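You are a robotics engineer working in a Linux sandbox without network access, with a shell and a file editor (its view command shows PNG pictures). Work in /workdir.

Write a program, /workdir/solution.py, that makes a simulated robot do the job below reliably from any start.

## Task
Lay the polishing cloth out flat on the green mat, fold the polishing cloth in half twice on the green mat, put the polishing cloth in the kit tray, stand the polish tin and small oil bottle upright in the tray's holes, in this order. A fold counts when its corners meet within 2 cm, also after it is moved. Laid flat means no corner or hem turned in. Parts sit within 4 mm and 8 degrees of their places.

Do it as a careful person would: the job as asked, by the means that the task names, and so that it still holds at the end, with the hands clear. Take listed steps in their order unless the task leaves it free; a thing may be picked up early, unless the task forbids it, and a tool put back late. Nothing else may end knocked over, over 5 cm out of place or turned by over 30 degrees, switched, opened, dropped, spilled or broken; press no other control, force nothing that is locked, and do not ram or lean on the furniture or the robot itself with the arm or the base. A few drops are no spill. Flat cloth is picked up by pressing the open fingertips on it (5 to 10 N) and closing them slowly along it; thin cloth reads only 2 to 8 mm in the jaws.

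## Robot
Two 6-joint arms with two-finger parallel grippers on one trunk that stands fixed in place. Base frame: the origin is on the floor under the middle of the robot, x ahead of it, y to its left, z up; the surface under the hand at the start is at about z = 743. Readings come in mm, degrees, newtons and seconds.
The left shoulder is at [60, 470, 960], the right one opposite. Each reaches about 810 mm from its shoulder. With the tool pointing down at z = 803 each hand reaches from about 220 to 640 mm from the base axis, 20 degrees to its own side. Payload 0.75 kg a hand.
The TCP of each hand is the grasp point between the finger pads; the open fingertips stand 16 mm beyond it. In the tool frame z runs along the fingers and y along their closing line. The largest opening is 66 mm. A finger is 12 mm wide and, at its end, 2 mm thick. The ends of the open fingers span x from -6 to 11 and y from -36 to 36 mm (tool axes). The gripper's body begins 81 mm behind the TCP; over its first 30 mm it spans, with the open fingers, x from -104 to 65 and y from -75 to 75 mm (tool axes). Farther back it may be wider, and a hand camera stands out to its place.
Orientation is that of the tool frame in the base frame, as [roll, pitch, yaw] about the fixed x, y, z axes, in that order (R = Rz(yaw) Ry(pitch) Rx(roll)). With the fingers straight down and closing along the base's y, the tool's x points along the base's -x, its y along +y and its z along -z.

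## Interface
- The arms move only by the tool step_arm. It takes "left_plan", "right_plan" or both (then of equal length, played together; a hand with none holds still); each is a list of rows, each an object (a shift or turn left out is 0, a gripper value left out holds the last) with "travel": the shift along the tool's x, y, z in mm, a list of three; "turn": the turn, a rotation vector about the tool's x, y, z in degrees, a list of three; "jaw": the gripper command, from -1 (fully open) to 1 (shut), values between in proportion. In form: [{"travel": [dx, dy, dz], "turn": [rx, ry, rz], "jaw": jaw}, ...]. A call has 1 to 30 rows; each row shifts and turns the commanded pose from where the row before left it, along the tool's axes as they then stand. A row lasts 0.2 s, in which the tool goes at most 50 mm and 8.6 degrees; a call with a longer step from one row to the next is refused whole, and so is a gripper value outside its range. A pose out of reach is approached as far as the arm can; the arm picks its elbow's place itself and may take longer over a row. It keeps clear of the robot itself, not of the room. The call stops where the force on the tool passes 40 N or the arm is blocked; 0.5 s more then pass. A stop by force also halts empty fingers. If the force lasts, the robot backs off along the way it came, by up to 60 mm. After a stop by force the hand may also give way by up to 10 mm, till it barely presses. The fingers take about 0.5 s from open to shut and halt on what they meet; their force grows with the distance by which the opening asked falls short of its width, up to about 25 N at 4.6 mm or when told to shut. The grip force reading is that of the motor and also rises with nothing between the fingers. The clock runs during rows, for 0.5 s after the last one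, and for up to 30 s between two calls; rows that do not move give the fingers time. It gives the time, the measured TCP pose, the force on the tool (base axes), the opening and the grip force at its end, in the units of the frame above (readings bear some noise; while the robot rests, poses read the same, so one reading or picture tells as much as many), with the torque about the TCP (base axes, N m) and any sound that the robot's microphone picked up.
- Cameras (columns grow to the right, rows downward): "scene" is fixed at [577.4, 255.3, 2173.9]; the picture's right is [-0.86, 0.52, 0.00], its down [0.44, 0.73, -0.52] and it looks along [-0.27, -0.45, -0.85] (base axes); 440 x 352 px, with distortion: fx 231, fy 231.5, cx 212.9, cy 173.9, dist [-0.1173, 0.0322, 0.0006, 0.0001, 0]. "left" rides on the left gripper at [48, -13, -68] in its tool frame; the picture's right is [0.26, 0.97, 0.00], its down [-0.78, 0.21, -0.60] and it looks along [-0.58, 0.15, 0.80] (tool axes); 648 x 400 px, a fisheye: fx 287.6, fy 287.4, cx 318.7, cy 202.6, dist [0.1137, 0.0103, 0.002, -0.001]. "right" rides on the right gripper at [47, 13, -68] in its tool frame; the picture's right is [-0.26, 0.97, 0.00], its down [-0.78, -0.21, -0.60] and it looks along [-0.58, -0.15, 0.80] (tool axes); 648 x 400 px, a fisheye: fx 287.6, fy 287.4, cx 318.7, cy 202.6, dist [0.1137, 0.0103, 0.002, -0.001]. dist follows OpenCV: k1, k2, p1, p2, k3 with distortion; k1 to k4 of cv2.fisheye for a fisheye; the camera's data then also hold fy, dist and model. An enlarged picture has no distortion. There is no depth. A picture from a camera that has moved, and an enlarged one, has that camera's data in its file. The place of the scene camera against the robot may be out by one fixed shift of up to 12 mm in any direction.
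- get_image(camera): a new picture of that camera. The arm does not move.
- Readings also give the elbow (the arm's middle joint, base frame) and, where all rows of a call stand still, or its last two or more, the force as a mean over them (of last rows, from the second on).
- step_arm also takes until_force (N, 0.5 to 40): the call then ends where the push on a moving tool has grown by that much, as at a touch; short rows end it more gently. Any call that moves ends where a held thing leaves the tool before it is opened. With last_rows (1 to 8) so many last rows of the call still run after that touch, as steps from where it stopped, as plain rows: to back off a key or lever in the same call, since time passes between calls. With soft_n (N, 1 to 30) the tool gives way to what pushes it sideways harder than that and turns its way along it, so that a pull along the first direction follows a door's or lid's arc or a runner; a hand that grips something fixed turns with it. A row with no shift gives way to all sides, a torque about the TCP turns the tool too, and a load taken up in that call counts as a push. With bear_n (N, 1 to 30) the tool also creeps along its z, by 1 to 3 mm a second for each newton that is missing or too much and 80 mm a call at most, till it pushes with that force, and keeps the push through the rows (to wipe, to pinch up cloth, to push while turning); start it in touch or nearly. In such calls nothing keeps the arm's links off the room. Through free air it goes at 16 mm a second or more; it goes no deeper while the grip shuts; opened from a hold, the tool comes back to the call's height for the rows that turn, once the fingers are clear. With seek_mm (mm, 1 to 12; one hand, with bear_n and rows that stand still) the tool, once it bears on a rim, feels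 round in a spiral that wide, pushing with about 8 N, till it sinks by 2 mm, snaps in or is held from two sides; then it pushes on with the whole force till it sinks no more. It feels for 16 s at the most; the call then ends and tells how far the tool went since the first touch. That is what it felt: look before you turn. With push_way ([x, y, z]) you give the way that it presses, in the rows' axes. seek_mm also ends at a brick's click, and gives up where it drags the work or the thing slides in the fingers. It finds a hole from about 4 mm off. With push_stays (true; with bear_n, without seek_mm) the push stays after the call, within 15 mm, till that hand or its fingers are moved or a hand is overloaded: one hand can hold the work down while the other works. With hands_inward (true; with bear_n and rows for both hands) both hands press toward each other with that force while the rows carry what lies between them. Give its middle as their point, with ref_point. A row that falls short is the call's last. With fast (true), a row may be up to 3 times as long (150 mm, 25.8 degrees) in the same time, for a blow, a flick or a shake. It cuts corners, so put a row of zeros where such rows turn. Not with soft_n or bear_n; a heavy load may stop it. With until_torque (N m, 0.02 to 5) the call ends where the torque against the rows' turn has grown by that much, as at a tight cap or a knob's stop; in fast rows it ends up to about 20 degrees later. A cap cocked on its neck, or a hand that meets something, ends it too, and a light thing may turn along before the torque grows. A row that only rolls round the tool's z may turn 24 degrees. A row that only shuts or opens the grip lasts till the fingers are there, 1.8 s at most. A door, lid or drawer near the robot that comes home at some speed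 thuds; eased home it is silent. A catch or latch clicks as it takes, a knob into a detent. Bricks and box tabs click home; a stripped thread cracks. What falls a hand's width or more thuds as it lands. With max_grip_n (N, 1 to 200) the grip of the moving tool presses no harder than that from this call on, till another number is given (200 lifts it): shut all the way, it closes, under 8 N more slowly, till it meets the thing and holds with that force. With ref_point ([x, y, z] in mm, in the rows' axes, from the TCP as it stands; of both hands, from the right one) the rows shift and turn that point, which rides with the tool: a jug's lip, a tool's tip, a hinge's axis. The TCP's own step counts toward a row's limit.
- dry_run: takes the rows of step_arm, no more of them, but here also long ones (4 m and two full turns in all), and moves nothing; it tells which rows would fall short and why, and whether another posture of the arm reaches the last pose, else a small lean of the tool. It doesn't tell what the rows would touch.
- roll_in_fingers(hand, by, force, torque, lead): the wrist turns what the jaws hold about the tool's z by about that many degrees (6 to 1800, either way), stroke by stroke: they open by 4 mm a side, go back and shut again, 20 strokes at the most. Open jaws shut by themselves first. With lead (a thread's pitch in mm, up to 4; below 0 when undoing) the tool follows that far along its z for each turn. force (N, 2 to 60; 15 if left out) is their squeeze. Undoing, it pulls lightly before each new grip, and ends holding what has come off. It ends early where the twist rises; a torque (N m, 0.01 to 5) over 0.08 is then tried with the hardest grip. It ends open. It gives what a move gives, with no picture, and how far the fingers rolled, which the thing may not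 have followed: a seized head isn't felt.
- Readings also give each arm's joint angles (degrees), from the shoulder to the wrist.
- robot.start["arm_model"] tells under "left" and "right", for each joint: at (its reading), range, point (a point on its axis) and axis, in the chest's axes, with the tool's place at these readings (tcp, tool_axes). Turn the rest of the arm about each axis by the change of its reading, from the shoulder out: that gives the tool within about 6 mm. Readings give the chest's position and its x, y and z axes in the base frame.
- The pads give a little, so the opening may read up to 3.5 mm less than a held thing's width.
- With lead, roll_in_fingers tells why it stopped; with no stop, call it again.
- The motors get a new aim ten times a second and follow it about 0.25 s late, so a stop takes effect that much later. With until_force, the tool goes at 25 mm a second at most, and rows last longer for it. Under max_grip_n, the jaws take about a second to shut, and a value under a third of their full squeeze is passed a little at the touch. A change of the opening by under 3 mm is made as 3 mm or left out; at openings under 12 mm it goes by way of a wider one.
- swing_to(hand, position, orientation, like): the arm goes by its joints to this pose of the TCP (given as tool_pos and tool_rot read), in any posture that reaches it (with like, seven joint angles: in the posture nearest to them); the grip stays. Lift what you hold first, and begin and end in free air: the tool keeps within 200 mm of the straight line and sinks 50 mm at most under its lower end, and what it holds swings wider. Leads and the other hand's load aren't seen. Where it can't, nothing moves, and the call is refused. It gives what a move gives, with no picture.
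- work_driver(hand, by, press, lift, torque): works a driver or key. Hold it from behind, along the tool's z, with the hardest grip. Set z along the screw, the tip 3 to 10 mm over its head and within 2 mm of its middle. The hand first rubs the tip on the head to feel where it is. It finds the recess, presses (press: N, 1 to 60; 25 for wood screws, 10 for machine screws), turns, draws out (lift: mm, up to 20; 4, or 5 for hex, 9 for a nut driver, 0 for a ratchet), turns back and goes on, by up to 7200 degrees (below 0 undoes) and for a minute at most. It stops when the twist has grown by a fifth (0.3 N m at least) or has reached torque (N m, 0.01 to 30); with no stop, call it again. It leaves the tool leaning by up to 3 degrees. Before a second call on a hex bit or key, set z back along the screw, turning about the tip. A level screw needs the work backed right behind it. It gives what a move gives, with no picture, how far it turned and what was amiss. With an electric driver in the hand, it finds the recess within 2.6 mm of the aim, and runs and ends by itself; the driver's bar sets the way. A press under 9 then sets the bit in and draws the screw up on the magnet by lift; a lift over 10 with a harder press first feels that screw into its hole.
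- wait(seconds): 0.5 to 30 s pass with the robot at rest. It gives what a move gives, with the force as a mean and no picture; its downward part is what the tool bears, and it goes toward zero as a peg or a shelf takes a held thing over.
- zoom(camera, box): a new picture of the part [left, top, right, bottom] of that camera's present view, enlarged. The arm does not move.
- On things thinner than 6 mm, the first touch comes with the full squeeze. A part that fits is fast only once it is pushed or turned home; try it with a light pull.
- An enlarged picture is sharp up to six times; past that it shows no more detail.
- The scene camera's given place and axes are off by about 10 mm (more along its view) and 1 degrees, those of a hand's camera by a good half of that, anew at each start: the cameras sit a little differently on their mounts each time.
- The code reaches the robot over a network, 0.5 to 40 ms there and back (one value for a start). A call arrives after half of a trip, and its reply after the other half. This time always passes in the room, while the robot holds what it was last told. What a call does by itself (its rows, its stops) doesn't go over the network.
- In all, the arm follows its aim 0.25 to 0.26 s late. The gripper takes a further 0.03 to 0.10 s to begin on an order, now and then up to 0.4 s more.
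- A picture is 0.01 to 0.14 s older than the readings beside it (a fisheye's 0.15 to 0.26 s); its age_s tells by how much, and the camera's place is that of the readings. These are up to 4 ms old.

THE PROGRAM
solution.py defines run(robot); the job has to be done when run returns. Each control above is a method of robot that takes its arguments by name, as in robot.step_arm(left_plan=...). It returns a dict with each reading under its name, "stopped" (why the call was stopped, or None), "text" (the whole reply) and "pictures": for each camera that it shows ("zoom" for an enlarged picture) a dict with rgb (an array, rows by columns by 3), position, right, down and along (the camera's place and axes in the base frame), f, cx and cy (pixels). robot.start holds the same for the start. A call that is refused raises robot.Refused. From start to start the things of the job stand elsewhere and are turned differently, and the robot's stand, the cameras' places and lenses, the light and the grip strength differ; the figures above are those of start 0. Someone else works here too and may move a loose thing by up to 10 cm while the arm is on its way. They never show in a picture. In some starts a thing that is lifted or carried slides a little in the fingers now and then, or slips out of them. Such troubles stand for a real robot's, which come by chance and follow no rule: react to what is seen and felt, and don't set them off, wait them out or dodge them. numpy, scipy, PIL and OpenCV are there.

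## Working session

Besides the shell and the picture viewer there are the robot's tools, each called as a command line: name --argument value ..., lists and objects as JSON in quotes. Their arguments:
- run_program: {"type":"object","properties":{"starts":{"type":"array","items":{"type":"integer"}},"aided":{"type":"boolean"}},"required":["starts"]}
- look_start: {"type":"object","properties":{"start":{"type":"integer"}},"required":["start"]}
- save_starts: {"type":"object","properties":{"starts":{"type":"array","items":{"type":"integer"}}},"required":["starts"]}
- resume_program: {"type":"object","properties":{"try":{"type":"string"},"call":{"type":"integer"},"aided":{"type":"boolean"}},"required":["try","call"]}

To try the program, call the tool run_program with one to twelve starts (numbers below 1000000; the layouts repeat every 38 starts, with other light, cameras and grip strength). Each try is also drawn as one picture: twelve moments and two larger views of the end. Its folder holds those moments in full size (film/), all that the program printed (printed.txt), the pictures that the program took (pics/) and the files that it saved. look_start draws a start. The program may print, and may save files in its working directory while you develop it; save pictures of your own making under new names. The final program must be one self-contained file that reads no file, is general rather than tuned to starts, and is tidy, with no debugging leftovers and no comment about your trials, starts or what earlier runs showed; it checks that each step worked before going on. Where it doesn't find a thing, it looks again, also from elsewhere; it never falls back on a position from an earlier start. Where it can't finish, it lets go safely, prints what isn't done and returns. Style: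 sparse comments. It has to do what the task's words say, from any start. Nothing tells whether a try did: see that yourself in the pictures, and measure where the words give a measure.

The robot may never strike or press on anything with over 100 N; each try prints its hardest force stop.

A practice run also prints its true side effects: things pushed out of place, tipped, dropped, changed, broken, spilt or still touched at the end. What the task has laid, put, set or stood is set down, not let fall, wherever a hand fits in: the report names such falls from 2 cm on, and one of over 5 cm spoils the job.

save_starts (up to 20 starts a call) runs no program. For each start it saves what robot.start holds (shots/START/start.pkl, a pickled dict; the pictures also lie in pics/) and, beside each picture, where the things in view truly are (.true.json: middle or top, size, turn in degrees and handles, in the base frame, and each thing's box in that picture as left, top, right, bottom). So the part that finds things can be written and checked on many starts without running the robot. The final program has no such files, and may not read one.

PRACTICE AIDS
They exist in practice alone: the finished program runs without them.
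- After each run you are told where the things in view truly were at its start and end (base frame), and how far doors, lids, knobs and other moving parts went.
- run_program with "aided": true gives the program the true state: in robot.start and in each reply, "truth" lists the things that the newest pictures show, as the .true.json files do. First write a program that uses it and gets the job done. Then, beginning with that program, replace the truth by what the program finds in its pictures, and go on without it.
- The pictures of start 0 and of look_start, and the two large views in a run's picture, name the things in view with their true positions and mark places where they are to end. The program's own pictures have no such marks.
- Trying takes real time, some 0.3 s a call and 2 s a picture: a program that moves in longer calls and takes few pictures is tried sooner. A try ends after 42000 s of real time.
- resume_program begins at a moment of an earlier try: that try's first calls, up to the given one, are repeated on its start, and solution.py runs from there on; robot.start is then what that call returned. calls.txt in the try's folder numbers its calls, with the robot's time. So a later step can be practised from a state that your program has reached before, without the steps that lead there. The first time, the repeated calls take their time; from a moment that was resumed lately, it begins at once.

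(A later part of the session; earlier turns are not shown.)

```bash
cd /workdir; cat src/d_rig.py; cat src/c_view.py
```

```text
# ---------------------------------------------------------------- moving and looking

class Rig:
    """Both arms and their cameras."""

    # the upper front edge of the robot's plate, and the upper front left corner of its trunk
    PLATE_EDGE = np.array([186.0, 0.0, 838.0])
    TRUNK_CORNER = np.array([108.0, 100.0, 1500.0])
    LEANS = np.moveaxis(np.mgrid[-90:91:6.0, -90:91:6.0], 0, -1)

    def __init__(self, robot):
        self.robot = robot
        self.arms = {hand: Arm(hand, robot.start) for hand in HANDS}
        self.lenses = {hand: Lens(robot.start["pictures"][hand]) for hand in HANDS}
        self.calibration = Calibration(self.arms)
        self.casts = {}
        self.things = {}
        self.anchored = set()
        self.at_rest = True

    @property
    def front(self):
        """The spot before the robot where both hands work best."""
        return (self.arms["left"].root + self.arms["right"].root) / 2 + [370, 0]

    def nearer(self, point):
        return min(HANDS, key=lambda hand: norm(self.arms[hand].root - point[:2]))

    @contextlib.contextmanager
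    def touching(self, name):
        """Lets the hands come close to this thing for a while."""
        thing = self.things.pop(name)
        try:
            yield
        finally:
            self.things[name] = thing

    def send(self, joints, gaps=None, **options):
        """Plays rows of joint commands; tells why the robot stopped short of their end, if it did."""
        paths = {hand: np.vstack([self.arms[hand].command, rows]) for hand, rows in joints.items()}
        parts = np.ceil(leg_lengths({hand: self.arms[hand].tool(path) for hand, path in paths.items()}, 48, 8.2))
        marks = np.concatenate([[0], *(row + np.arange(1, count + 1) / count for row, count in enumerate(parts))])
        plans = {}
        for hand, path in paths.items():
            tools = self.arms[hand].tool(np.transpose([np.interp(marks, np.arange(len(path)), q) for q in path.T]))
            plans[hand] = [{"travel": step[:3, 3].round(6).tolist(), "turn": vec_rot(step[:3, :3]).round(6).tolist()}
                           for step in np.linalg.inv(tools[:-1]) @ tools[1:]]
            if gaps and hand in gaps:
                openings = np.atleast_1d(gaps[hand])
                for row, gap in zip(plans[hand], np.interp(marks[1:] - 1, np.arange(len(openings)), openings)):
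                    row["jaw"] = float(1 - 2 * gap / FULL_GAP)
            self.arms[hand].command = path[-1]
        for first in range(0, len(marks) - 1, 30):
            reply = self.read(self.robot.step_arm(
                **{hand + "_plan": plan[first:first + 30] for hand, plan in plans.items()}, **options))
            if reply["stopped"] or "out of reach" in reply["text"]:
                self.anchor(joints)
                return reply["stopped"] or "out of reach"
        return ""

    def read(self, reply, at_rest=False):
        self.at_rest = at_rest
        for arm in self.arms.values():
            arm.read(reply)
        return reply

    def pause(self, seconds):
        self.read(self.robot.wait(seconds=seconds), at_rest=True)

    def anchor(self, hands):
        """Holds the hands where they are, by a command that does not build on the ones before."""
        self.anchored.update(hands)
        for hand in hands:
            arm = self.arms[hand]
            arm.goal, arm.lead = arm.joints.copy(), np.zeros(6)
            arm.command = arm.aim(arm.goal, 0)
            tool = arm.tool(arm.command)
            angles = Rotation.from_matrix(tool[:3, :3]).as_euler("xyz", degrees=True)
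            with contextlib.suppress(self.robot.Refused):
                self.read(self.robot.swing_to(hand=hand, position=tool[:3, 3].tolist(),
                                              orientation=angles.tolist(), like=arm.posture))

    def follow(self, joints, gaps=None, press=0.0):
        """Follows joint paths; gaps and press may change from row to row."""
        return self.send({hand: [self.arms[hand].aim(*row) for row in zip(path, np.broadcast_to(press, len(path)))]
                          for hand, path in joints.items()}, gaps)

    def jaws(self, hands, gaps, press=0.0):
        """Takes the jaws through these gaps, with the hands standing still."""
        return self.follow({hand: [self.arms[hand].goal] * len(gaps) for hand in hands}, dict.fromkeys(hands, gaps), press)

    def bear(self, hands, press):
        """Presses down where the hands stand."""
        self.follow({hand: [self.arms[hand].goal] * 2 for hand in hands}, press=[press / 2, press])

    def room(self, hand, joints):
        """Clearance of an arm from the bench, the robot's own plate and the things about."""
        arm = self.arms[hand]
        balls = arm.balls(joints)
        plate = apply(arm.base, self.PLATE_EDGE)
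        gaps = [balls[..., 2:, 2] - arm.RADII[2:], norm(np.maximum((balls - plate)[..., ::2], 0)) - arm.RADII]
        trunk = (arm.base[:2, 3], self.TRUNK_CORNER[:2], self.TRUNK_CORNER[2] + arm.base[2, 3])
        for centre, half, top in (trunk, *self.things.values()):
            outside = np.concatenate([np.abs(balls[..., :2] - centre) - half, balls[..., 2:] - top], -1)
            gaps.append(norm(np.maximum(outside, 0)) - arm.RADII)
        return np.concatenate(gaps, -1).min(-1)

    def apart(self, joints):
        """Clearance between the arms; one that is not named stands still."""
        left, right = (arm.balls(joints.get(hand, arm.goal)) for hand, arm in self.arms.items())
        radii = Arm.RADII + Arm.BERTHS
        return (norm(left[..., :, None, :] - right[..., None, :, :]) - radii - radii[:, None]).min((-1, -2))

    def feasible(self, poses, slack=0.0):
        """Which of the hands' poses are within reach and clear of everything."""
        joints = {hand: self.arms[hand].solve(T) for hand, T in poses.items()}
        ok = self.apart(joints) > 10 - 5 * slack
        for hand, T in poses.items():
            ok = ok & (self.arms[hand].margin(T) > -slack) & (self.room(hand, joints[hand]) > 6 - 3 * slack)
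        return ok

    def clear_above(self, hand, poses):
        """Which poses the hand can go straight down to, with the other one at rest."""
        away = {OTHER[hand]: self.arms[OTHER[hand]].home}
        return np.all([self.feasible({hand: shifted(poses, z * UP), **away}) for z in (-2, 65)], 0)

    def move(self, ways, speed=150.0, gaps=None, rest=0, ease=False, close=False):
        """Moves the hands together along straight lines through their lists of poses.

        A close move is a short one that is meant to come near things."""
        ways = {hand: [self.arms[hand].target, *np.reshape(way, (-1, 4, 4))] for hand, way in ways.items()}
        times = np.r_[0, np.cumsum(leg_lengths(ways, 0.2 * speed, 6))]
        count = int(np.ceil(times[-1])) + 3 * ease
        pace = np.minimum(np.minimum(np.arange(count), np.arange(count)[::-1]) + 1, 4 if ease else 1)
        ticks = np.r_[np.cumsum(pace) / pace.sum(), np.ones(rest)] * times[-1]
        poses = {hand: along(way, np.interp(ticks, times, np.arange(len(times)))) for hand, way in ways.items()}
        if not close and not self.feasible({hand: T[min(2, count - 1):] for hand, T in poses.items()}, slack=3).all():
            raise Failure("a move was out of reach or in the way of something")
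        stop = self.follow({hand: self.arms[hand].solve(T) for hand, T in poses.items()}, gaps)
        if not stop:
            self.recover(hand for hand in ways if self.arms[hand].target[2, 3] > 14)
        return stop

    def recover(self, hands):
        """An anchor on the mat may leave the command some way off; in free air that shows and is made good."""
        for hand in self.anchored.intersection(hands):
            arm = self.arms[hand]
            self.anchored.remove(hand)
            if (arm.pose - arm.target)[2, 3] > 5:
                arm.command = arm.command + arm.joints - arm.goal

    def settle(self, hand, pose, tolerance):
        """Comes down to a pose aslant, so that the joints' friction repeats, till the hand is there."""
        arm = self.arms[hand]
        for _ in range(4):
            self.move({hand: [shifted(pose, at(6 * heading(arm.outward(pose[:3, 3]) + 90), 14)), pose]}, 45, close=True)
            self.trim([hand])
            if norm((arm.pose - pose)[:2, 3]) < tolerance:
                return

    def strains(self, hand, ideal, partner=None):
        """Costs of a grid of leans from an ideal pose, and the grid's two axes.

        With the other hand's fingertips at partner, leaning about the line to it is cheap."""
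        arm, point = self.arms[hand], ideal[:3, 3]
        line = heading(arm.outward(point)) if partner is None else (partner - point)[:2]
        axes = unit([at(line, 0), at(perp(line), 0)])
        poses = frame(point, rot_vec(self.LEANS.reshape(-1, 2) @ axes) @ ideal[:3, :3])
        joints = arm.solve(poses)
        if partner is None:
            spare = self.apart({hand: joints}) - 20
        else:
            spare = norm(line) / 2 - 7 - ((arm.balls(joints) - point) @ axes[0] + arm.RADII)[:, :len(arm.BALLS)].max(1)
        short = np.maximum([4 - arm.margin(poses, roll=False), 6 - self.room(hand, joints) / 2, -spare / 2], 0).sum(0)
        costs = norm(self.LEANS / [70, 70 if partner is None else 40]) ** 2
        return costs + 0.3 * short.reshape(costs.shape) ** 2, axes

    def leaning(self, hand, ideals, partners):
        """Poses near the ideal ones that lean smoothly, and no more than reach and room need."""
        costs, axes = zip(*(self.strains(hand, T, partner) for T, partner in zip(ideals, partners)))
        size = len(self.LEANS)
        totals = [(norm(self.LEANS) / 16) ** 2 + costs[0]]
        steps = -(norm(self.LEANS[size // 2 - 2:size // 2 + 3, size // 2 - 2:size // 2 + 3]) / 16) ** 2
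        for cost in costs[1:]:
            totals.append(ndimage.grey_erosion(totals[-1], structure=steps, mode="nearest") + cost)
        leans = []
        for total in totals[::-1]:
            step = (norm(self.LEANS - leans[-1]) / 16) ** 2 if leans else 0
            leans.append(self.LEANS.reshape(-1, 2)[np.argmin(total + step)])
        leans = ndimage.gaussian_filter1d(leans[::-1], 0.7, axis=0, mode="nearest")
        poses = frame(ideals[:, :3, 3], rot_vec(np.einsum("ni,nij->nj", leans, axes)) @ ideals[:, :3, :3])
        return self.arms[hand].within_limits(poses)

    def steer(self, ways):
        """Close-set poses along lists of ideal poses, leant to stay within reach."""
        ways = {hand: [self.arms[hand].target, *np.reshape(way, (-1, 4, 4))] for hand, way in ways.items()}
        counts = np.ceil(leg_lengths(ways, 22, 8))
        marks = np.concatenate([leg + np.arange(1, count + 1) / count for leg, count in enumerate(counts)])
        ideals = {hand: along(way, marks) for hand, way in ways.items()}
        return {hand: self.leaning(hand, T, ideals[OTHER[hand]][:, :3, 3] if len(ways) == 2 else [None] * len(T))
                for hand, T in ideals.items()}

    def route(self, stages):
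        """Joint paths through these stages, or None if they come too near something."""
        here = {hand: arm.goal for hand, arm in self.arms.items()}
        legs = []
        for stage in stages:
            count = 1
            for hand, end in stage.items():
                tools = self.arms[hand].chain(np.linspace(here[hand], end, 21))
                steps = np.linalg.inv(tools[:-1]) @ tools[1:]
                count = max(count, norm(steps[:, :3, 3]).max() / 1.9, norm(vec_rot(steps[:, :3, :3])).max() / 0.31)
            ticks = np.cumsum(np.r_[0, np.ones(int(count + 0.4)), 0.5, 0.15])[:, None]
            legs.append({hand: q + (stage.get(hand, q) - q) * ticks / ticks[-1] for hand, q in here.items()})
            here.update(stage)
        moving = {hand for stage in stages for hand in stage}
        joints = {hand: np.vstack([legs[0][hand][:1], *(leg[hand][1:] for leg in legs)]) for hand in moving}
        checks = [(self.apart(joints), 25)]
        for hand, path in joints.items():
            checks += [(self.room(hand, path), 25), (self.arms[hand].place(path)[:, 2, 3], 100)]
        if any(gaps.min() < min(wanted, gaps[0] - 5, max(gaps[-1] - 5, 0)) for gaps, wanted in checks):
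            return None
        return {hand: path[1:] for hand, path in joints.items()}

    def swing(self, poses, gaps=None, spare=1):
        """Moves the hands through free air by their joints, by a detour if need be."""
        ends = {hand: self.arms[hand].solve(pose) for hand, pose in poses.items()}
        homes = {hand: self.arms[hand].solve(self.arms[hand].home) for hand in poses}
        singly = [{hand: end} for hand, end in ends.items()]
        plans = [[ends], singly, singly[::-1]]
        for share in (0.15, 0.3, 0.6, 1.0):
            plans.append([{hand: share * homes[hand] + (1 - share) * (self.arms[hand].goal + end) / 2
                           for hand, end in ends.items()}, ends])
        for order in itertools.permutations(poses):
            backs = [{hand: np.r_[self.arms[hand].goal[0], homes[hand][1:5], self.arms[hand].goal[5]]} for hand in order]
            fronts = {hand: np.r_[end[0], homes[hand][1:5], end[5]] for hand, end in ends.items()}
            plans.append([*backs, fronts, *singly])
        for detours in np.random.default_rng(0).normal([0, -15, 10, 0, 0, 0], [12, 10, 20, 10, 10, 30], (80, 2, 6)):
            plans.append([{hand: np.clip(end + detour, self.arms[hand].low, self.arms[hand].high)
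                           for (hand, end), detour in zip(ends.items(), detours)}, ends])
        for stages in plans:
            joints = self.route(stages)
            if joints:
                if not self.follow(joints, gaps):
                    return self.trim(joints, 0.5)
                if spare:
                    return self.swing(poses, gaps, spare - 1)
                raise Failure("an arm was stopped on its way")
        raise Failure("no clear way for the arms")

    def withdraw(self, hands=HANDS):
        """Raises the hands and takes them to their places of rest."""
        low = {hand: self.arms[hand] for hand in hands if self.arms[hand].target[2, 3] < 60}
        if low:
            self.move(self.steer({hand: shifted(arm.target, UP * (70 - arm.target[2, 3])) for hand, arm in low.items()}), close=True)
        away = {hand: self.arms[hand].home for hand in hands if not np.allclose(self.arms[hand].target, self.arms[hand].home, atol=1)}
        if away:
            self.swing(away)

    def trim(self, hands, share=1.0):
        """After a move in free air, makes up for what the hands fell short by."""
        for hand in hands:
            arm = self.arms[hand]
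            bias = arm.bias + share * (arm.goal - arm.joints)
            arm.bias = np.clip(bias - arm.STRETCH * (bias[2] - np.clip(bias[2], -1.2, 1.2)), -1.5, 1.5)

    def look(self, hand, learn=True):
        """A picture from a hand; where the mat is in it, the calibration learns from it."""
        arm = self.arms[hand]
        if not self.at_rest:
            self.pause(0.5)
        picture = self.robot.get_image(camera=hand)["pictures"][hand]
        view = View(picture, arm.pose @ arm.eye, self.casts.get(hand))
        known = len(self.calibration.shots[hand])
        found = learn and fit_grid(view, *((15, 5) if known < 4 else (4, 1)))
        if not found:
            return view
        pose, covariance = found
        self.casts[hand] = view.cast
        shifts = fit_cells(view, pose, 300 if known < 1 else 60)
        strays = norm(shifts + pose[:2, 3] - view.pose[:2, 3])
        if len(shifts) == 1 and known < 4 or len(shifts) and known >= 3 and strays.min() < 7:
            view.pose = shifted(pose, at(shifts[np.argmin(strays)], 0))
            self.calibration.add(hand, view.pose, covariance)
            self.calibration.fit()
        return view

    def zoom(self, hand, view, points):
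        """An enlarged picture of the part of a view, just taken, that holds these points."""
        pixels = view.project(points)
        low, high = np.maximum(pixels.min(0), 0), np.minimum(pixels.max(0), view.lens.size)
        if (high - low).min() < 10:
            return view
        picture = self.robot.zoom(camera=hand, box=[int(x) for x in (*low, *high)])["pictures"]["zoom"]
        return View(picture, view.pose, view.cast)

    def viewpoint(self, hand, point, distance, yaw, slant, row=85):
        """Hand pose that shows the point in this picture row, looking along yaw at this slant."""
        arm, lens = self.arms[hand], self.lenses[hand]
        ray = arm.eye[:3, :3] @ lens.rays([lens.centre[0], row])
        right = unit(arm.eye[:3, 0] - ray * (ray @ arm.eye[:3, 0]))
        sight = hand_pose(point, yaw, slant)[..., :3, :3]
        R = sight @ np.array([np.cross(right, ray), right, ray])
        return frame(point - distance * sight[..., 2] - R @ arm.eye[:3, 3], R)

    def hidden(self, hand, poses, points, joints):
        """For each pose, the share of the points that its camera misses, with the other arm at joints."""
        arm, other, lens = self.arms[hand], self.arms[OTHER[hand]], self.lenses[hand]
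        points = np.vstack([points, 0.4 * (points + np.roll(points, 1, 0)) + 0.2 * points.mean(0)])
        eyes = (poses @ arm.eye)[:, None, :3, 3]
        sights = unit(points - eyes)
        rays = sights @ poses[:, :3, :3]
        outside = (np.abs(lens.pixels(rays @ arm.eye[:3, :3]) - lens.size / 2) > lens.size / 2 - 6).any(-1)
        jaws = arm.eye[:3, 3] + rays * ((np.sign(rays[..., 1:2]) * 32 - arm.eye[1, 3]) / rays[..., 1:2])
        fingers = (jaws[..., 2] < 3) & (np.abs(jaws[..., 0]) < 12 - 0.25 * jaws[..., 2])
        plate = apply(arm.base, self.PLATE_EDGE) - eyes
        ledge = sights[..., 0] * plate[..., 2] / sights[..., 2] < plate[..., 0]
        limbs = (norm(np.cross(other.balls(joints) - eyes[:, :, None], sights[:, :, None])) < other.RADII).any(-1)
        return (outside | fingers | ledge | limbs).mean(1)

    def lookout(self, hand, points, slant=0.0, turn=0.0, partner=None):
        """A near pose from which the hand sees the points at about this slant and turn, with the other hand at partner."""
        arm, other = self.arms[hand], self.arms[OTHER[hand]]
        centre = (points.min(0) + points.max(0)) / 2
        turns, slants, distances = (a.ravel() for a in np.mgrid[-45:46:15, 16:65:6, 220:561:40])
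        poses = np.vstack([self.viewpoint(hand, centre, distances[:, None], arm.outward(centre) + turns, slants, row)
                           for row in (90, 115, 140)])
        cost = np.tile(np.abs(slants - slant) + 0.3 * np.abs(turns - turn) + distances / 10, 3)
        partner = other.target if partner is None else partner
        joints = {hand: arm.solve(poses), other.hand: other.solve(partner)}
        ok = (arm.margin(poses) > 1) & (self.room(hand, joints[hand]) > 25) & (self.apart(joints) > 35)
        if not ok.any():
            return None
        return poses[ok][np.argmin(cost[ok] + 250 * self.hidden(hand, poses[ok], points, joints[other.hand]))]

    def inspect(self, hand, points, slant=0.0, turn=0.0):
        """Takes a hand to where it sees the points; returns an enlarged view of them, or None."""
        pose = self.lookout(hand, points, slant, turn)
        if pose is None:
            return None
        self.swing({hand: pose}, {hand: FULL_GAP})
        return self.zoom(hand, self.look(hand), np.vstack([ring_of(p, 20, z) for p in points for z in (0, 60)]))

    def calibrate(self):
        """Looks at the mat from a spread of postures."""
        # x and y of the point looked at, distance, turn from the arm's direction, slant
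        stations = [(0, 60, 450, 0, 22), (-40, 120, 380, 50, 15), (40, 130, 380, -45, 20),
                    (-120, 170, 260, 85, 15), (60, 180, 260, 0, 35), (-130, 170, 240, -70, 15),
                    (-140, 170, 230, 0, -12), (-60, 100, 420, 20, 10), (0, 150, 330, -20, 30),
                    (-100, 150, 300, 40, 25), (-80, 140, 300, -50, 5)]
        for x, y, distance, turn, slant in stations:
            poses = {}
            for hand, arm in self.arms.items():
                point = np.array([x, SIDE[hand] * y, 0.0])
                options = self.viewpoint(hand, point, distance, arm.outward(point) + SIDE[hand] * turn,
                                         slant + np.arange(0, 30, 5))
                options = options[(arm.margin(options) > 0) & (self.room(hand, arm.solve(options)) > 15)]
                if len(options) and len(self.calibration.shots[hand]) < 7:
                    poses[hand] = options[0]
            if len(poses) == 2 and not self.feasible(poses):
                hand = min(HANDS, key=lambda h: -len(self.calibration.shots[h]))
                poses[hand] = self.arms[hand].home
            if poses and self.feasible(poses):
                self.swing(poses, dict.fromkeys(poses, FULL_GAP))
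                for hand in poses:
                    self.look(hand)
        if min(len(shots) for shots in self.calibration.shots.values()) < 4:
            raise Failure("the green mat was not found")
# ---------------------------------------------------------------- pictures

MAT_CHROMA = np.array([0.52, 0.29])


def camera_frame(picture):
    u, _, v = np.linalg.svd(np.array([picture[k] for k in ("right", "down", "along")], float).T)
    return frame(picture["position"], u @ v)


def disc(radius):
    size = 2 * int(round(radius)) + 1
    return cv2.getStructuringElement(cv2.MORPH_ELLIPSE, (size, size))


def shrink(mask, radius):
    return cv2.erode(mask.astype(np.uint8), disc(radius)) > 0


def grow(mask, radius):
    return cv2.dilate(mask.astype(np.uint8), disc(radius)) > 0


def blur(image, sigma):
    return cv2.GaussianBlur(image.astype(np.float32), (0, 0), sigma)


class Lens:
    def __init__(self, picture):
        self.size = np.array(picture["rgb"].shape[1::-1])
        self.focal = np.array([picture["f"], picture.get("fy", picture["f"])])
        self.centre = np.array([picture["cx"], picture["cy"]]) - 0.5
        self.angles = np.linspace(0, 1.45, 3000)
        k = picture.get("dist", np.zeros(5))
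        if picture.get("model") == "fisheye":
            self.radii = self.angles * np.polyval([*k[3::-1], 1], self.angles ** 2)
        else:
            r = np.tan(self.angles)
            self.radii = np.maximum.accumulate(r * np.polyval([k[4], k[1], k[0], 1], r * r))

    def pixels(self, points):
        angle = np.arctan2(norm(points[..., :2]), points[..., 2])
        radius = np.interp(angle, self.angles, self.radii)
        return unit(points[..., :2]) * radius[..., None] * self.focal + self.centre

    def rays(self, pixels):
        flat = (np.asarray(pixels, float) - self.centre) / self.focal
        angle = np.interp(norm(flat), self.radii, self.angles)[..., None]
        return np.concatenate([unit(flat) * np.sin(angle), np.cos(angle)], -1)


class View:
    """A picture with its camera's pose and its colours as logs of green over red and blue."""

    def __init__(self, picture, pose, cast=None):
        self.rgb = np.asarray(picture["rgb"])
        self.lens = Lens(picture)
        self.pose = pose
        logs = np.log(blur(self.rgb, 0.9) + 3)
        self.light = logs[..., 1]
        chroma = self.light[..., None] - logs[..., ::2]
        sample = chroma[::3, ::3][self.light[::3, ::3] > 3.6] - MAT_CHROMA
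        if cast is None:
            green = sample[(np.abs(sample.sum(1)) < 0.24) & (np.abs(sample[:, 0] - sample[:, 1]) < 0.8)]
            cast = np.median(green, 0) if len(green) > 300 else np.zeros(2)
        self.cast = cast
        for radius in (0.12, 0.08):
            near = sample[norm(sample - self.cast) < radius]
            if len(near) > 1000:
                self.cast = np.median(near, 0)
        chroma = chroma - self.cast.astype(np.float32)
        self.over_red, self.over_blue = chroma[..., 0], chroma[..., 1]
        self.mat = (norm(chroma - MAT_CHROMA) < 0.17) & (self.light > 3.3)

    def project(self, points):
        return self.lens.pixels(apply(np.linalg.inv(self.pose), points))

    def sample(self, layer, points):
        index = np.moveaxis(self.project(points)[..., ::-1], -1, 0)
        return ndimage.map_coordinates(layer, index, order=1, mode="nearest")

    def ground(self, pixels, z=0.0):
        """Where the pixels' rays meet the level z."""
        d = self.lens.rays(pixels) @ self.pose[:3, :3].T
        return self.pose[:3, 3] + d * ((z - self.pose[2, 3]) / np.minimum(d[..., 2], -1e-3))[..., None]


def grid_points(view):
    """Points on the mat's printed lines: pixels, normals and weights."""
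    grey = blur(np.log(view.rgb.sum(2, dtype=np.float32) + 10), 1.5)
    gy, gx = np.gradient(grey)
    gxy, gxx = np.gradient(gx)
    gyy = np.gradient(gy, axis=0)
    spread = np.hypot(gxx - gyy, 2 * gxy)
    curve = (spread - gxx - gyy) / 2
    strength = np.minimum(curve, spread)
    normal = heading(np.degrees(np.arctan2(-2 * gxy, gyy - gxx)) / 2)
    offset = (gx * normal[..., 0] + gy * normal[..., 1]) / np.maximum(curve, 1e-6)
    keep = shrink(grow(view.mat, 1), 5) & (np.abs(offset) < 0.6) & (strength > 0)
    keep[:3] = keep[-3:] = keep[:, :3] = keep[:, -3:] = False
    if keep.sum() < 300:
        return None
    keep &= strength > np.percentile(strength[keep], 55)
    pixels = np.argwhere(keep)[:, ::-1] + normal[keep] * offset[keep][:, None]
    return pixels, normal[keep], np.minimum(strength[keep] / np.percentile(strength[keep], 70), 1) ** 2


def fit_grid(view, shift_sigma, turn_sigma):
    """Camera pose and covariance that put the printed lines on the grid, up to whole cells."""
    found = grid_points(view)
    if found is None:
        return None
    pixels, normals, weights = found
    points = view.ground(pixels)
    along = np.abs(unit(view.ground(pixels + perp(normals)) - points))
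    across = np.eye(3)[(along[:, 0] > along[:, 1]).astype(int)]
    scale = np.abs(((view.ground(pixels + normals) - points) * across).sum(1))
    keep = ((along * across).sum(1) < 0.35) & (scale < 3)
    if keep.sum() < 250:
        return None
    pixels, weights, across, scale, points = (a[keep] for a in (pixels, weights, across, scale, points))
    rays = view.lens.rays(pixels)

    def off_line(p):
        d = ((p[:, :2] - GRID_ORIGIN) * across[:, :2]).sum(1)
        return (d + GRID_PITCH / 2) % GRID_PITCH - GRID_PITCH / 2

    seeds = points[::max(1, len(points) // 150), :2]
    distances = norm(seeds[:, None] - points[None, :, :2])
    window = np.exp(-0.5 * (distances / 28) ** 2) * weights
    phases = window @ (np.exp(2j * np.pi * off_line(points) / GRID_PITCH)[:, None] * across[:, :2])
    best = np.argmax(np.abs(phases).min(1) / np.sqrt(window.sum(1) + 10))
    pose = shifted(view.pose, at(-np.angle(phases[best]) / (2 * np.pi) * GRID_PITCH, 0))
    prior = np.diag([shift_sigma ** -2.0] * 3 + [turn_sigma ** -2.0] * 3)
    total = np.zeros(6)
    for radius, cut in zip((35, 35, 50, 50, 70, 70, 100, 100, 140, 190, 250, 350, 700, 700, 700),
                           (5, 4, 4, 3, 3, 3, 3, 2, 2, 2, 2, 2, 1, 0.5, 0.5)):
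        d = rays @ pose[:3, :3].T
        reach = d * (-pose[2, 3] / np.minimum(d[:, 2:], -1e-3))
        miss = off_line(pose[:3, 3] + reach)
        slope = across - UP * ((reach * across).sum(1) / reach[:, 2])[:, None]
        J = np.c_[slope, np.radians(np.cross(reach, slope))]
        w = np.clip(1 - (miss / (cut + 1.2 * scale)) ** 2, 0, 1) ** 2
        w *= 0.3 * weights * (distances[best] < radius) / (scale ** 2 + 0.1)
        information = J.T @ (J * w[:, None]) + prior
        step = -np.linalg.solve(information, J.T @ (w * miss) + prior @ total)
        total += step
        pose = frame(pose[:3, 3] + step[:3], rot_vec(step[3:]) @ pose[:3, :3])
    agree = (weights * np.cos(2 * np.pi * miss / GRID_PITCH)) @ across[:, :2]
    if (agree / (weights @ across[:, :2] + 10)).min() < 0.5:
        return None
    return pose, np.linalg.inv(information)


def fit_cells(view, pose, span):
    """Whole-cell shifts of the camera that fit the mat's edges about equally well."""
    v, u = np.mgrid[2:view.rgb.shape[0]:3, 2:view.rgb.shape[1]:3]
    d = view.lens.rays(np.stack([u, v], -1)) @ pose[:3, :3].T
    points = pose[:2, 3] - d[..., :2] * pose[2, 3] / np.minimum(d[..., 2:], -1e-3)
    near = np.abs(points).max(-1) < 400 + span
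    bench = (view.over_blue < -0.02) & (view.over_red > 0.08) & (view.light > 4)
    on, off = (points[shrink(mask, 2)[v, u] & near] for mask in (view.mat, bench))
    shifts = GRID_PITCH * np.arange(-(span // GRID_PITCH), span // GRID_PITCH + 1)

    def inside(p, slack):
        x, y = (np.abs(p[:, a] + shifts[:, None]) < MAT_HALF[a] + slack for a in (0, 1))
        return x.astype(np.float32) @ y.astype(np.float32).T

    wrong = len(on) - inside(on, 3) + inside(off, -3)
    if wrong.min() > 0.03 * len(on):
        return np.zeros((0, 2))
    return shifts[np.argwhere(wrong < wrong.min() + 8)]
```

```bash
cd /workdir; cat dev/hook.py; cat dev/off.py; cat dev/e71.py; cat exp.sh build.sh; cat dev/ed.py
```

```text
# ======== development hooks (never part of the final program)
import pickle, time, os, sys, traceback
np.set_printoptions(precision=1,suppress=True,linewidth=200)
class Spy:
    def __init__(s,robot):
        s.r=robot; s.start=robot.start; s.Refused=robot.Refused; s.last=dict(robot.start); s.n=0; s.f=open('log.txt','w'); s.t0=time.time(); s.rig=None; s.mat=None
        os.makedirs('v',exist_ok=True); s.note_truth(robot.start)
    def note_truth(s,r):
        for t in r.get('truth',[]):
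            if t['name']=='green mat': s.mat=np.array(t['top'])
            if t['name']=='kit tray' and 'top' in t and s.mat is None: s.mat=np.array(t['top'])+[79,385,-2]
    def __getattr__(s,name):
        def f(**k):
            try: r=getattr(s.r,name)(**k)
            except s.Refused as e: s.log('STOP refused',name,e); raise
            s.n+=1; s.last.update(r); s.note_truth(r)
            if name in('get_image','zoom'): s.pic=list(r['pictures'].values())[0]
            if r.get('stopped'): s.log('STOP',name,r['stopped'][:60])
            if 'out of reach' in r.get('text',''): s.log('STOP short',r['text'].split('out of reach')[1][30:130])
            return r
        return f
    def log(s,*a): print('[%d t%.0f r%.0f]'%(s.n,s.last.get('clock',0),time.time()-s.t0),*a,file=s.f,flush=True)
    def truth(s,name='polishing cloth',key='own_corners'):
        for t in s.last.get('truth',[]):
            if t['name']==name and key in t:
                v=np.array(t[key]); return v-s.mat if v.ndim and v.shape[-1]==3 and key!='size' else v
SPY=None
def log(*a): SPY.log(*a)
def _dump(kind,hand,view):
    p={k:v for k,v in SPY.pic.items() if k!='rgb'}
    cv2.imwrite('v/%04d_%s.png'%(SPY.n,hand),view.rgb[...,::-1])
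    pickle.dump(dict(p=p,pose=view.pose,cast=view.cast,hand=hand,kind=kind,truth=SPY.last.get('truth'),mat=SPY.mat,arms={h:(a.pose,a.gap,a.eye) for h,a in SPY.rig.arms.items()},stack=[f.name for f in traceback.extract_stack()[-7:-2]]),open('v/%04d_%s.pkl'%(SPY.n,hand),'wb'))
_look,_zoom=Rig.look,Rig.zoom
def look_(self,hand,*a,**k):
    arm=self.arms[hand]; before=arm.pose@arm.eye; n=len(self.calibration.shots[hand]); tip=np.linalg.inv(arm.eye)
    v=_look(self,hand,*a,**k); _dump('look',hand,v)
    d=((v.pose-before)@tip)[:3,3]
    if VERB or norm(d)>3 and n>6: log('look',hand,'learnt' if len(self.calibration.shots[hand])>n else 'NOT learnt',d)
    return v
def zoom_(self,hand,*a,**k):
    v=_zoom(self,hand,*a,**k); _dump('zoom',hand,v); return v
Rig.look,Rig.zoom=look_,zoom_
VERB=False
def checkpoint(rig,tag,**extra):
    d={k:v for k,v in rig.__dict__.items() if k!='robot'}
    if tag=='packed': extra.pop('P',None)
    pickle.dump((d,SPY.n,SPY.mat,SPY.start,extra),open('ck_%d.pkl'%SPY.n,'wb')); log('CHECKPOINT',tag)
def begin(robot,ck=None):
    global SPY
    SPY=Spy(robot)
    if ck is None: rig=Rig(SPY); extra={}
    else:
        d,SPY.n,SPY.mat,SPY.start,extra=_Un(open('/workdir/runs/'+ck,'rb')).load()
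        rig=Rig.__new__(Rig); rig.__dict__.update(d); rig.robot=SPY; rig.anchored=set()
        for a in rig.arms.values():
            if not hasattr(a,'posture'): a.posture=list(robot.start.get(a.hand+'_joint angles',SPY.start[a.hand+'_joint angles']))
            if not hasattr(a,'low'): a.low=np.maximum(a.limits[:,0]+4,[-120,-30,32,-100,14,-168]); a.high=np.minimum(a.limits[:,1]-2,[120,70,165,100,124,168])
            if not hasattr(a,'bias'): a.bias=np.zeros(6); a.command=a.command-a.SAG*a.burden(a.goal); a.lead=np.sign(a.lead)
    SPY.rig=rig; SPY.extra=extra
    return rig
class _Un(pickle.Unpickler):
    def find_class(s,m,n): return globals()[n] if n in globals() and isinstance(globals()[n],type) and not m.startswith(('numpy','scipy')) else super().find_class(m,n)
import types as _t
_m=_t.ModuleType('devmod'); sys.modules['devmod']=_m
for _k,_v in list(globals().items()):
    if isinstance(_v,type) and _v.__module__==Rig.__module__ and _v is not Rig: _v.__module__='devmod'; setattr(_m,_k,_v)
Rig.__module__='devmod'; _m.Rig=Rig
def snap(tag='',c=(0,0,60),half=(270,270,80)):
    """scene zoom for my own eyes"""
    p=SPY.start['pictures']['scene']; T=SPY.rig.arms['left'].base@camera_frame(p)
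    u=Lens(p).pixels(apply(np.linalg.inv(T),np.array(c)+np.array(list(itertools.product((-1,1),repeat=3)))*half))
    m=u.mean(0); u=m+(u-m)*.72
    r=SPY.zoom(camera='scene',box=[int(x) for x in (*np.maximum(u.min(0),0),*np.minimum(u.max(0),[440,352]))])
    os.makedirs('s',exist_ok=True); cv2.imwrite('s/%04d_%s.png'%(SPY.n,tag),r['pictures']['zoom']['rgb'][...,::-1])
    t=SPY.truth()
    log('snap',tag,None if t is None else t.astype(int).tolist(),SPY.truth(key='lies_open'),'gaps',[a.gap for a in SPY.rig.arms.values()])
def true_things(rig):
    for t in SPY.start.get('truth',[]):
        if 'foot_top_z' in t and t['name'] in('polish tin','small oil bottle'): rig.things[t['name']]=((np.array(t['centre'])-SPY.mat)[:2],np.array(t['size'][:2])/2,t['foot_top_z'][1]-743)
    rig.things['tray']=(np.array([-40,-385.]),np.array([143,104.]),27)
def guarded(f):
    def run(robot):
        try: f(robot)
        except Exception as e:
            open('log.txt','a').write('[0 t0 r0] '+traceback.format_exc()); sys.stdout.write('EXC '+repr(e)[:200]+'\n')
    return run
def traced(cls,name,fmt=None):
    f=getattr(cls,name)
    def g(self,*a,**k):
        r=f(self,*a,**k); log('fold' if name[:4]=='fold' else name,fmt(self,r,*a) if fmt else r); return r
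    setattr(cls,name,g)
def gaps_(): return [a.gap for a in SPY.rig.arms.values()]
def yt(T): return T[:3,3].astype(int).tolist(),int(bearing(-T[:2,0])),int(np.degrees(np.arccos(-T[2,2])))
traced(ClothWork,'pinch',lambda s,r,P,*a:(r,gaps_(),[(h[0],*yt(T)) for h,T in P.items()],'W'+''.join(str(len(w)) for w in a[1].values())))
traced(ClothWork,'lay_out',lambda s,r,*a:(r,int(a[-1]),int(s.bar[4]),gaps_()))
traced(ClothWork,'trail')
traced(Rig,'jaws',lambda s,r,H,*a:[(h[0],(s.arms[h].pose-s.arms[h].target)[:3,3],s.arms[h].force.round(),s.arms[h].gap,SPY.last[h+'_grip_force']) for h in H])
def ps(P): return 'u%.2f'%P.unevenness,P.sides.round(),'b',P.blunt.round(),'r%.0f s%.0f a%.2f k%.0f'%(P.ragged,P.stray,P.area/CLOTH**2,P.skew),(P.hemmed*100).round()
_send=Rig.send
def send_(self,joints,*a,**k):
    r=_send(self,joints,*a,**k)
    with open('send.pkl','ab') as f:
        for h in joints:
            m=self.arms[h]; pickle.dump(dict(n=SPY.n,h=h,cmd=m.command,q=m.joints,goal=m.goal,lead=m.lead,F=m.force,gap=m.gap,T=m.target,P=m.pose,stop=r,rows=np.array(joints[h]),by=[x.name for x in traceback.extract_stack()[-7:-1]]),f)
    return r
Rig.send=send_
_pi=Patch.__init__
def pi_(s,*a,**k): _pi(s,*a,**k); t=SPY.truth(); s.sheets[0].view.rgb.shape[:2]!=(400,648) and log('patch',*ps(s),None if t is None else t.astype(int).tolist(),SPY.truth(key='lies_open'))
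Patch.__init__=pi_
_rel=ClothWork.release
def rel_(s,hands,*a,**k):
    if SNAP:
        for h in hands: s.rig.look(h,False)
    return _rel(s,hands,*a,**k)
ClothWork.release=rel_; SNAP=True
_feas=Rig.feasible
def feas_(s,poses,slack=0.0):
    ok=_feas(s,poses,slack)
    if slack and not np.all(ok):
        J={h:s.arms[h].solve(T) for h,T in poses.items()}; i=np.argmin(ok)
        log('INFEASIBLE rows',np.flatnonzero(~ok),'of',len(ok),'apart %.0f'%s.apart(J).min(),[(h,T[i,:3,3],J[h][i],'m%.0f r%.0f'%(s.arms[h].margin(T).min(),s.room(h,J[h]).min())) for h,T in poses.items()])
    return ok
Rig.feasible=feas_
_cl=climb; QS=[0]
def climb(*a): r=_cl(*a); QS.append(round(float(r[1]),2)); return r
def tf(part):
    t=SPY.truth(part.name,'centre'); return None if t is None else (t-[0,0,part.height/2],SPY.truth(part.name,'tilt'))
traced(Part,'find',lambda s,r,*a:(s.name,r,QS[-1],tf(s)))
_ft=fit_tray
def fit_tray(*a): r=_ft(*a); log('tray',r[0][:2,3],'%.1f q%.2f'%(bearing(r[0][:2,0]),r[1])); return r
traced(Rig,'settle',lambda s,r,h,T,*a:(s.arms[h].pose-T)[:3,3])
traced(Rig,'seek',lambda s,r,h:(s.arms[h].pose[:3,3],SPY.last['text'][:300]))
for _n in('grasp','carry','set_down','insert'): traced(KitWork,_n,lambda s,r,h,*a:(h,r,s.arms[h].gap,s.arms[h].pose[:3,3],s.arms[h].force))
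traced(KitWork,'seated')
traced(ClothWork,'find_edge',lambda s,r,h,g,*w:(h,r-g)); traced(ClothWork,'pack',lambda s,r,*a:r)
traced(ClothWork,'unpack'); traced(ClothWork,'stroke')
import glob
def run_no(): return max(int(os.path.basename(d)[:3]) for d in glob.glob('/workdir/runs/[0-9]*') if os.path.exists(d+'/film.png'))+1
def peek(rig,hand,point,yaw,slant,dist=200,half=45):
    arm=rig.arms[hand]; point=at(point,3)
    for dy in (0,10,-10,20,-20,30,-30):
        for row in (90,60,120):
            T=rig.viewpoint(hand,point,dist,yaw+dy,slant,row)
            if rig.feasible({hand:T}) and T[2,3]>28:
                rig.swing({hand:T},{hand:FULL_GAP}); return rig.zoom(hand,rig.look(hand),np.vstack([ring_of(point,half,z) for z in(0,15)]))
    log('nopeek',yaw,slant)
_pause=Rig.pause
def pause_(s,t):
    _pause(s,t)
    if t==1.0 and 'truth' in SPY.start:
        SPY.get_image(camera='scene'); C=SPY.truth(); l,r=(a.pose[:3,3] for a in s.arms.values()); b=unit((l-r)[:2])
        if C is not None: C=C-(l+r)/2; log('hang',np.c_[C[:,:2]@-perp(b),C[:,:2]@b,C[:,2]].round().astype(int).tolist(),'dz %.0f'%(l-r)[2],gaps_())
Rig.pause=pause_
def rebuild(robot,s):
    global SPY
    SPY=Spy(robot); SPY.start=pickle.load(open('/workdir/shots/%d/start.pkl'%s,'rb')); rig=SPY.rig=Rig(SPY); SPY.get_image(camera='scene'); rig.pause(.5); rig.anchor(HANDS)
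    c=rig.calibration; c.state[:2]=(-SPY.mat[:2]-c.STAND[:2])/300; c.assign(c.state); rig.calibrate(); K=KitWork(rig); K.locate(TIN,BOTTLE); K.locate_tray(); return rig
_bo=ClothMap.border
def bo_(s,p,i,r):
    v=_bo(s,p,i,r)
    if r==40: log('shorts',None if v is None else round(3.5-v,1))
    return v
ClothMap.border=bo_
def resume(robot,pat='1[0-9][0-9]'):
    import re
    best=[]
    for f in glob.glob('/workdir/runs/%s_*/log.txt'%pat):
        for l in open(f):
            m=re.match(r'\[(\d+) t(\d+) r\d+\] CHECKPOINT',l)
            if m and abs(int(m[2])-robot.start['clock'])<3 and os.path.exists(f[:-7]+'ck_%s.pkl'%m[1]):
                ck='%s/ck_%s.pkl'%(f.split('/')[-2],m[1]); d=_Un(open('/workdir/runs/'+ck,'rb')).load()[0]
                best.append((sum(np.abs(np.array(a.posture)-robot.start[h+'_joint angles']).sum() for h,a in d['arms'].items()) if 'left_joint angles' in robot.start else abs(int(m[2])-robot.start['clock']),ck))
    rig=begin(robot,min(best)[1]); log('RESUMED',min(best)); SPY.ck=min(best)[1]; SPY.get_image(camera='scene'); log('patch',SPY.truth().astype(int).tolist()); return rig
def mis(strip=False):
    C=SPY.truth(); C=C[:,:2] if strip else C; d=np.sort(norm(C[:,None]-C),1); return d[:,1].max() if strip else d.max()
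def note(tag): SPY.get_image(camera='scene'); log('at_'+tag,SPY.truth().tolist())
import sys,glob,pickle,os,time
sys.path.insert(0,'/workdir'); sys.path.insert(0,'/workdir/dev')
from full import *
from mont import mont
np.set_printoptions(precision=2,suppress=True,linewidth=190)
def load(f):
    f=f[:-4]; d=pickle.load(open(f+'.pkl','rb')); p=dict(d['p']); p['rgb']=cv2.imread(f+'.png')[...,::-1].copy()
    v=View(p,d['pose'],d['cast']); v.meta=d; v.name=f.split('/')[-3].replace('start','')+'/'+f.split('/')[-1]; return v
def meta(f): return pickle.load(open(f[:-4]+'.pkl','rb'))
def files(pat,kind=None,fn=None):
    return [f for f in sorted(glob.glob('/workdir/runs/'+pat+'/v/*.pkl')) if (kind is None or meta(f)['kind']==kind) and (fn is None or fn in meta(f)['stack'])]
def truth(v,name='polishing cloth',key='own_corners'):
    for t in v.meta['truth'] or []:
        if t['name']==name and key in t:
            x=np.array(t[key]); return x-v.meta['mat'] if x.ndim and x.shape[-1]==3 else x
def line(im,v,a,b,col,n=60):
    for u in v.project(np.linspace(a,b,n)): cv2.circle(im,(int(u[0]),int(u[1])),1,col,-1)
def show(ims,cols,w,h,labels=None,name='a'): cv2.imwrite('/workdir/pics/%s.png'%name,mont(ims,cols,w,h,labels))
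def sends(run):
    f=open('/workdir/runs/%s/send.pkl'%run,'rb'); o=[]
    while 1:
        try: o.append(pickle.load(f))
        except EOFError: return o
import types,full
_m=types.ModuleType('devmod'); sys.modules['devmod']=_m; _m.__dict__.update(full.__dict__)
def rig_of(run,k=-1):
    f=sorted(glob.glob('/workdir/runs/%s/ck_*.pkl'%run),key=lambda f:int(f.split('_')[-1][:-4]))[k]
    r=Rig.__new__(Rig); r.__dict__.update(pickle.load(open(f,'rb'))[0])
    for a in r.arms.values():
        if not hasattr(a,'low'): a.low=np.maximum(a.limits[:,0]+4,[-120,-30,32,-100,14,-168]); a.high=np.minimum(a.limits[:,1]-2,[120,70,165,100,124,168])
    return r
def yt(T): return int(bearing(-T[:2,0])),int(np.degrees(np.arccos(-T[2,2])))
import json
def ideal(s):
    st=pickle.load(open('/workdir/shots/%d/start.pkl'%s,'rb')); rig=Rig(types.SimpleNamespace(start=st)); T={}
    for f in glob.glob('/workdir/shots/%d/pics/*.true.json'%s):
        for t in json.load(open(f))['things']: T.setdefault(t['name'],{}).update(t)
    if 'green mat' not in T: return None
    mat=np.array(T['green mat']['top']); rig.mat=mat
    for a in rig.arms.values(): a.base=frame(-mat); a.goal=a.solve(a.home)
    for n in('polish tin','small oil bottle'):
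        if n in T: t=T[n]; rig.things[n]=((np.array(t['centre'])-mat)[:2],np.array(t['size'][:2])/2,t['foot_top_z'][1]-743)
    rig.things['tray']=(np.array([-40,-385.]),np.array([155,116.]),27); return rig
LOUD=False; ST={}
_run=run; _ri=Rig.__init__; _sp,_lf,_cp,_pk,_di,_lt=ClothWork.spread,ClothWork.lay_fold,ClothWork.check_packed,ClothWork.pack,Patch.disorder,KitWork.locate_tray
def ri(s,r): _ri(s,r); SPY.rig=s
def aided(): return 'truth' in SPY.start
def sp(s):
    log('SPREAD'); P=_sp(s)
    if aided(): s.L=flat_layers(s,SPY.truth())
    checkpoint(s.rig,'flat',P=P,**ST); return P
def lf(s,g,f):
    P=_lf(s,g,f); tag='packet' if f.turn else 'strip'
    if aided(): rec(s,s.L,tag,f.turn)
    checkpoint(s.rig,tag,P=P,L=getattr(s,'L',None),**ST); return P
def pk(s,*a): return _pk(s,*a)
def cp(s,*a):
    if aided(): rec(s,s.L,'tray',90)
    try: _cp(s,*a)
    finally: checkpoint(s.rig,'packed',P=LASTP[0],**ST)
LASTP=[None]
def di(s,way,sides,bend=None):
    LASTP[0]=s; r=_di(s,way,sides,bend); log('disorder','%.0f V%.0f'%(r,max(s.mismatch(way,k,bend) for k in sides)),s.sides.round(),s.blunt.round()); return r
def lt(s): _lt(s); ST['tray']=s.tray
Rig.__init__=ri; ClothWork.spread,ClothWork.lay_fold,ClothWork.check_packed,ClothWork.pack,Patch.disorder,KitWork.locate_tray=sp,lf,cp,pk,di,lt
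_print=print
def print(*a,**k):
    if k: return _print(*a,**k)
    log('PRINT',*a); str(a[0]).startswith('Trying') or _print(*a)
_sv=ClothWork.survey
def sv(s):
    if SPY.n>LIMIT and traceback.extract_stack()[-2].name=='spread': raise Failure('enough')
    return _sv(s)
ClothWork.survey=sv
LIMIT=720
@guarded
def run(robot):
    global SNAP,SPY
    SNAP=False; SPY=Spy(robot); _run(SPY); log('END')
#!/bin/bash
# exp.sh file: solution.py = parts + hooks + experiment
cd /workdir; ./build.sh && cat dev/full.py dev/hook.py $1 > solution.py && python3 -m py_compile solution.py
#!/bin/bash
# joins the parts into dev/full.py
cd /workdir
python3 - <<'P'
import glob
open('dev/full.py','w').write('\n\n'.join(open(f).read() for f in sorted(glob.glob('src/*.py'))))
P
python3 -m py_compile dev/full.py
def rep(f,old,new,n=1):
    f='/workdir/'+f; s=open(f).read(); assert s.count(old)>=1,('missing',old[:60]); assert n is None or s.count(old)==n,('many',old[:60]); open(f,'w').write(s.replace(old,new))
def cut(f,a,b,new):
    f='/workdir/'+f; s=open(f).read(); i=s.index(a); j=s.index(b,i+1) if b else len(s); open(f,'w').write(s[:i]+new+s[j:])
def add(f,new): open('/workdir/'+f,'a').write(new)
```

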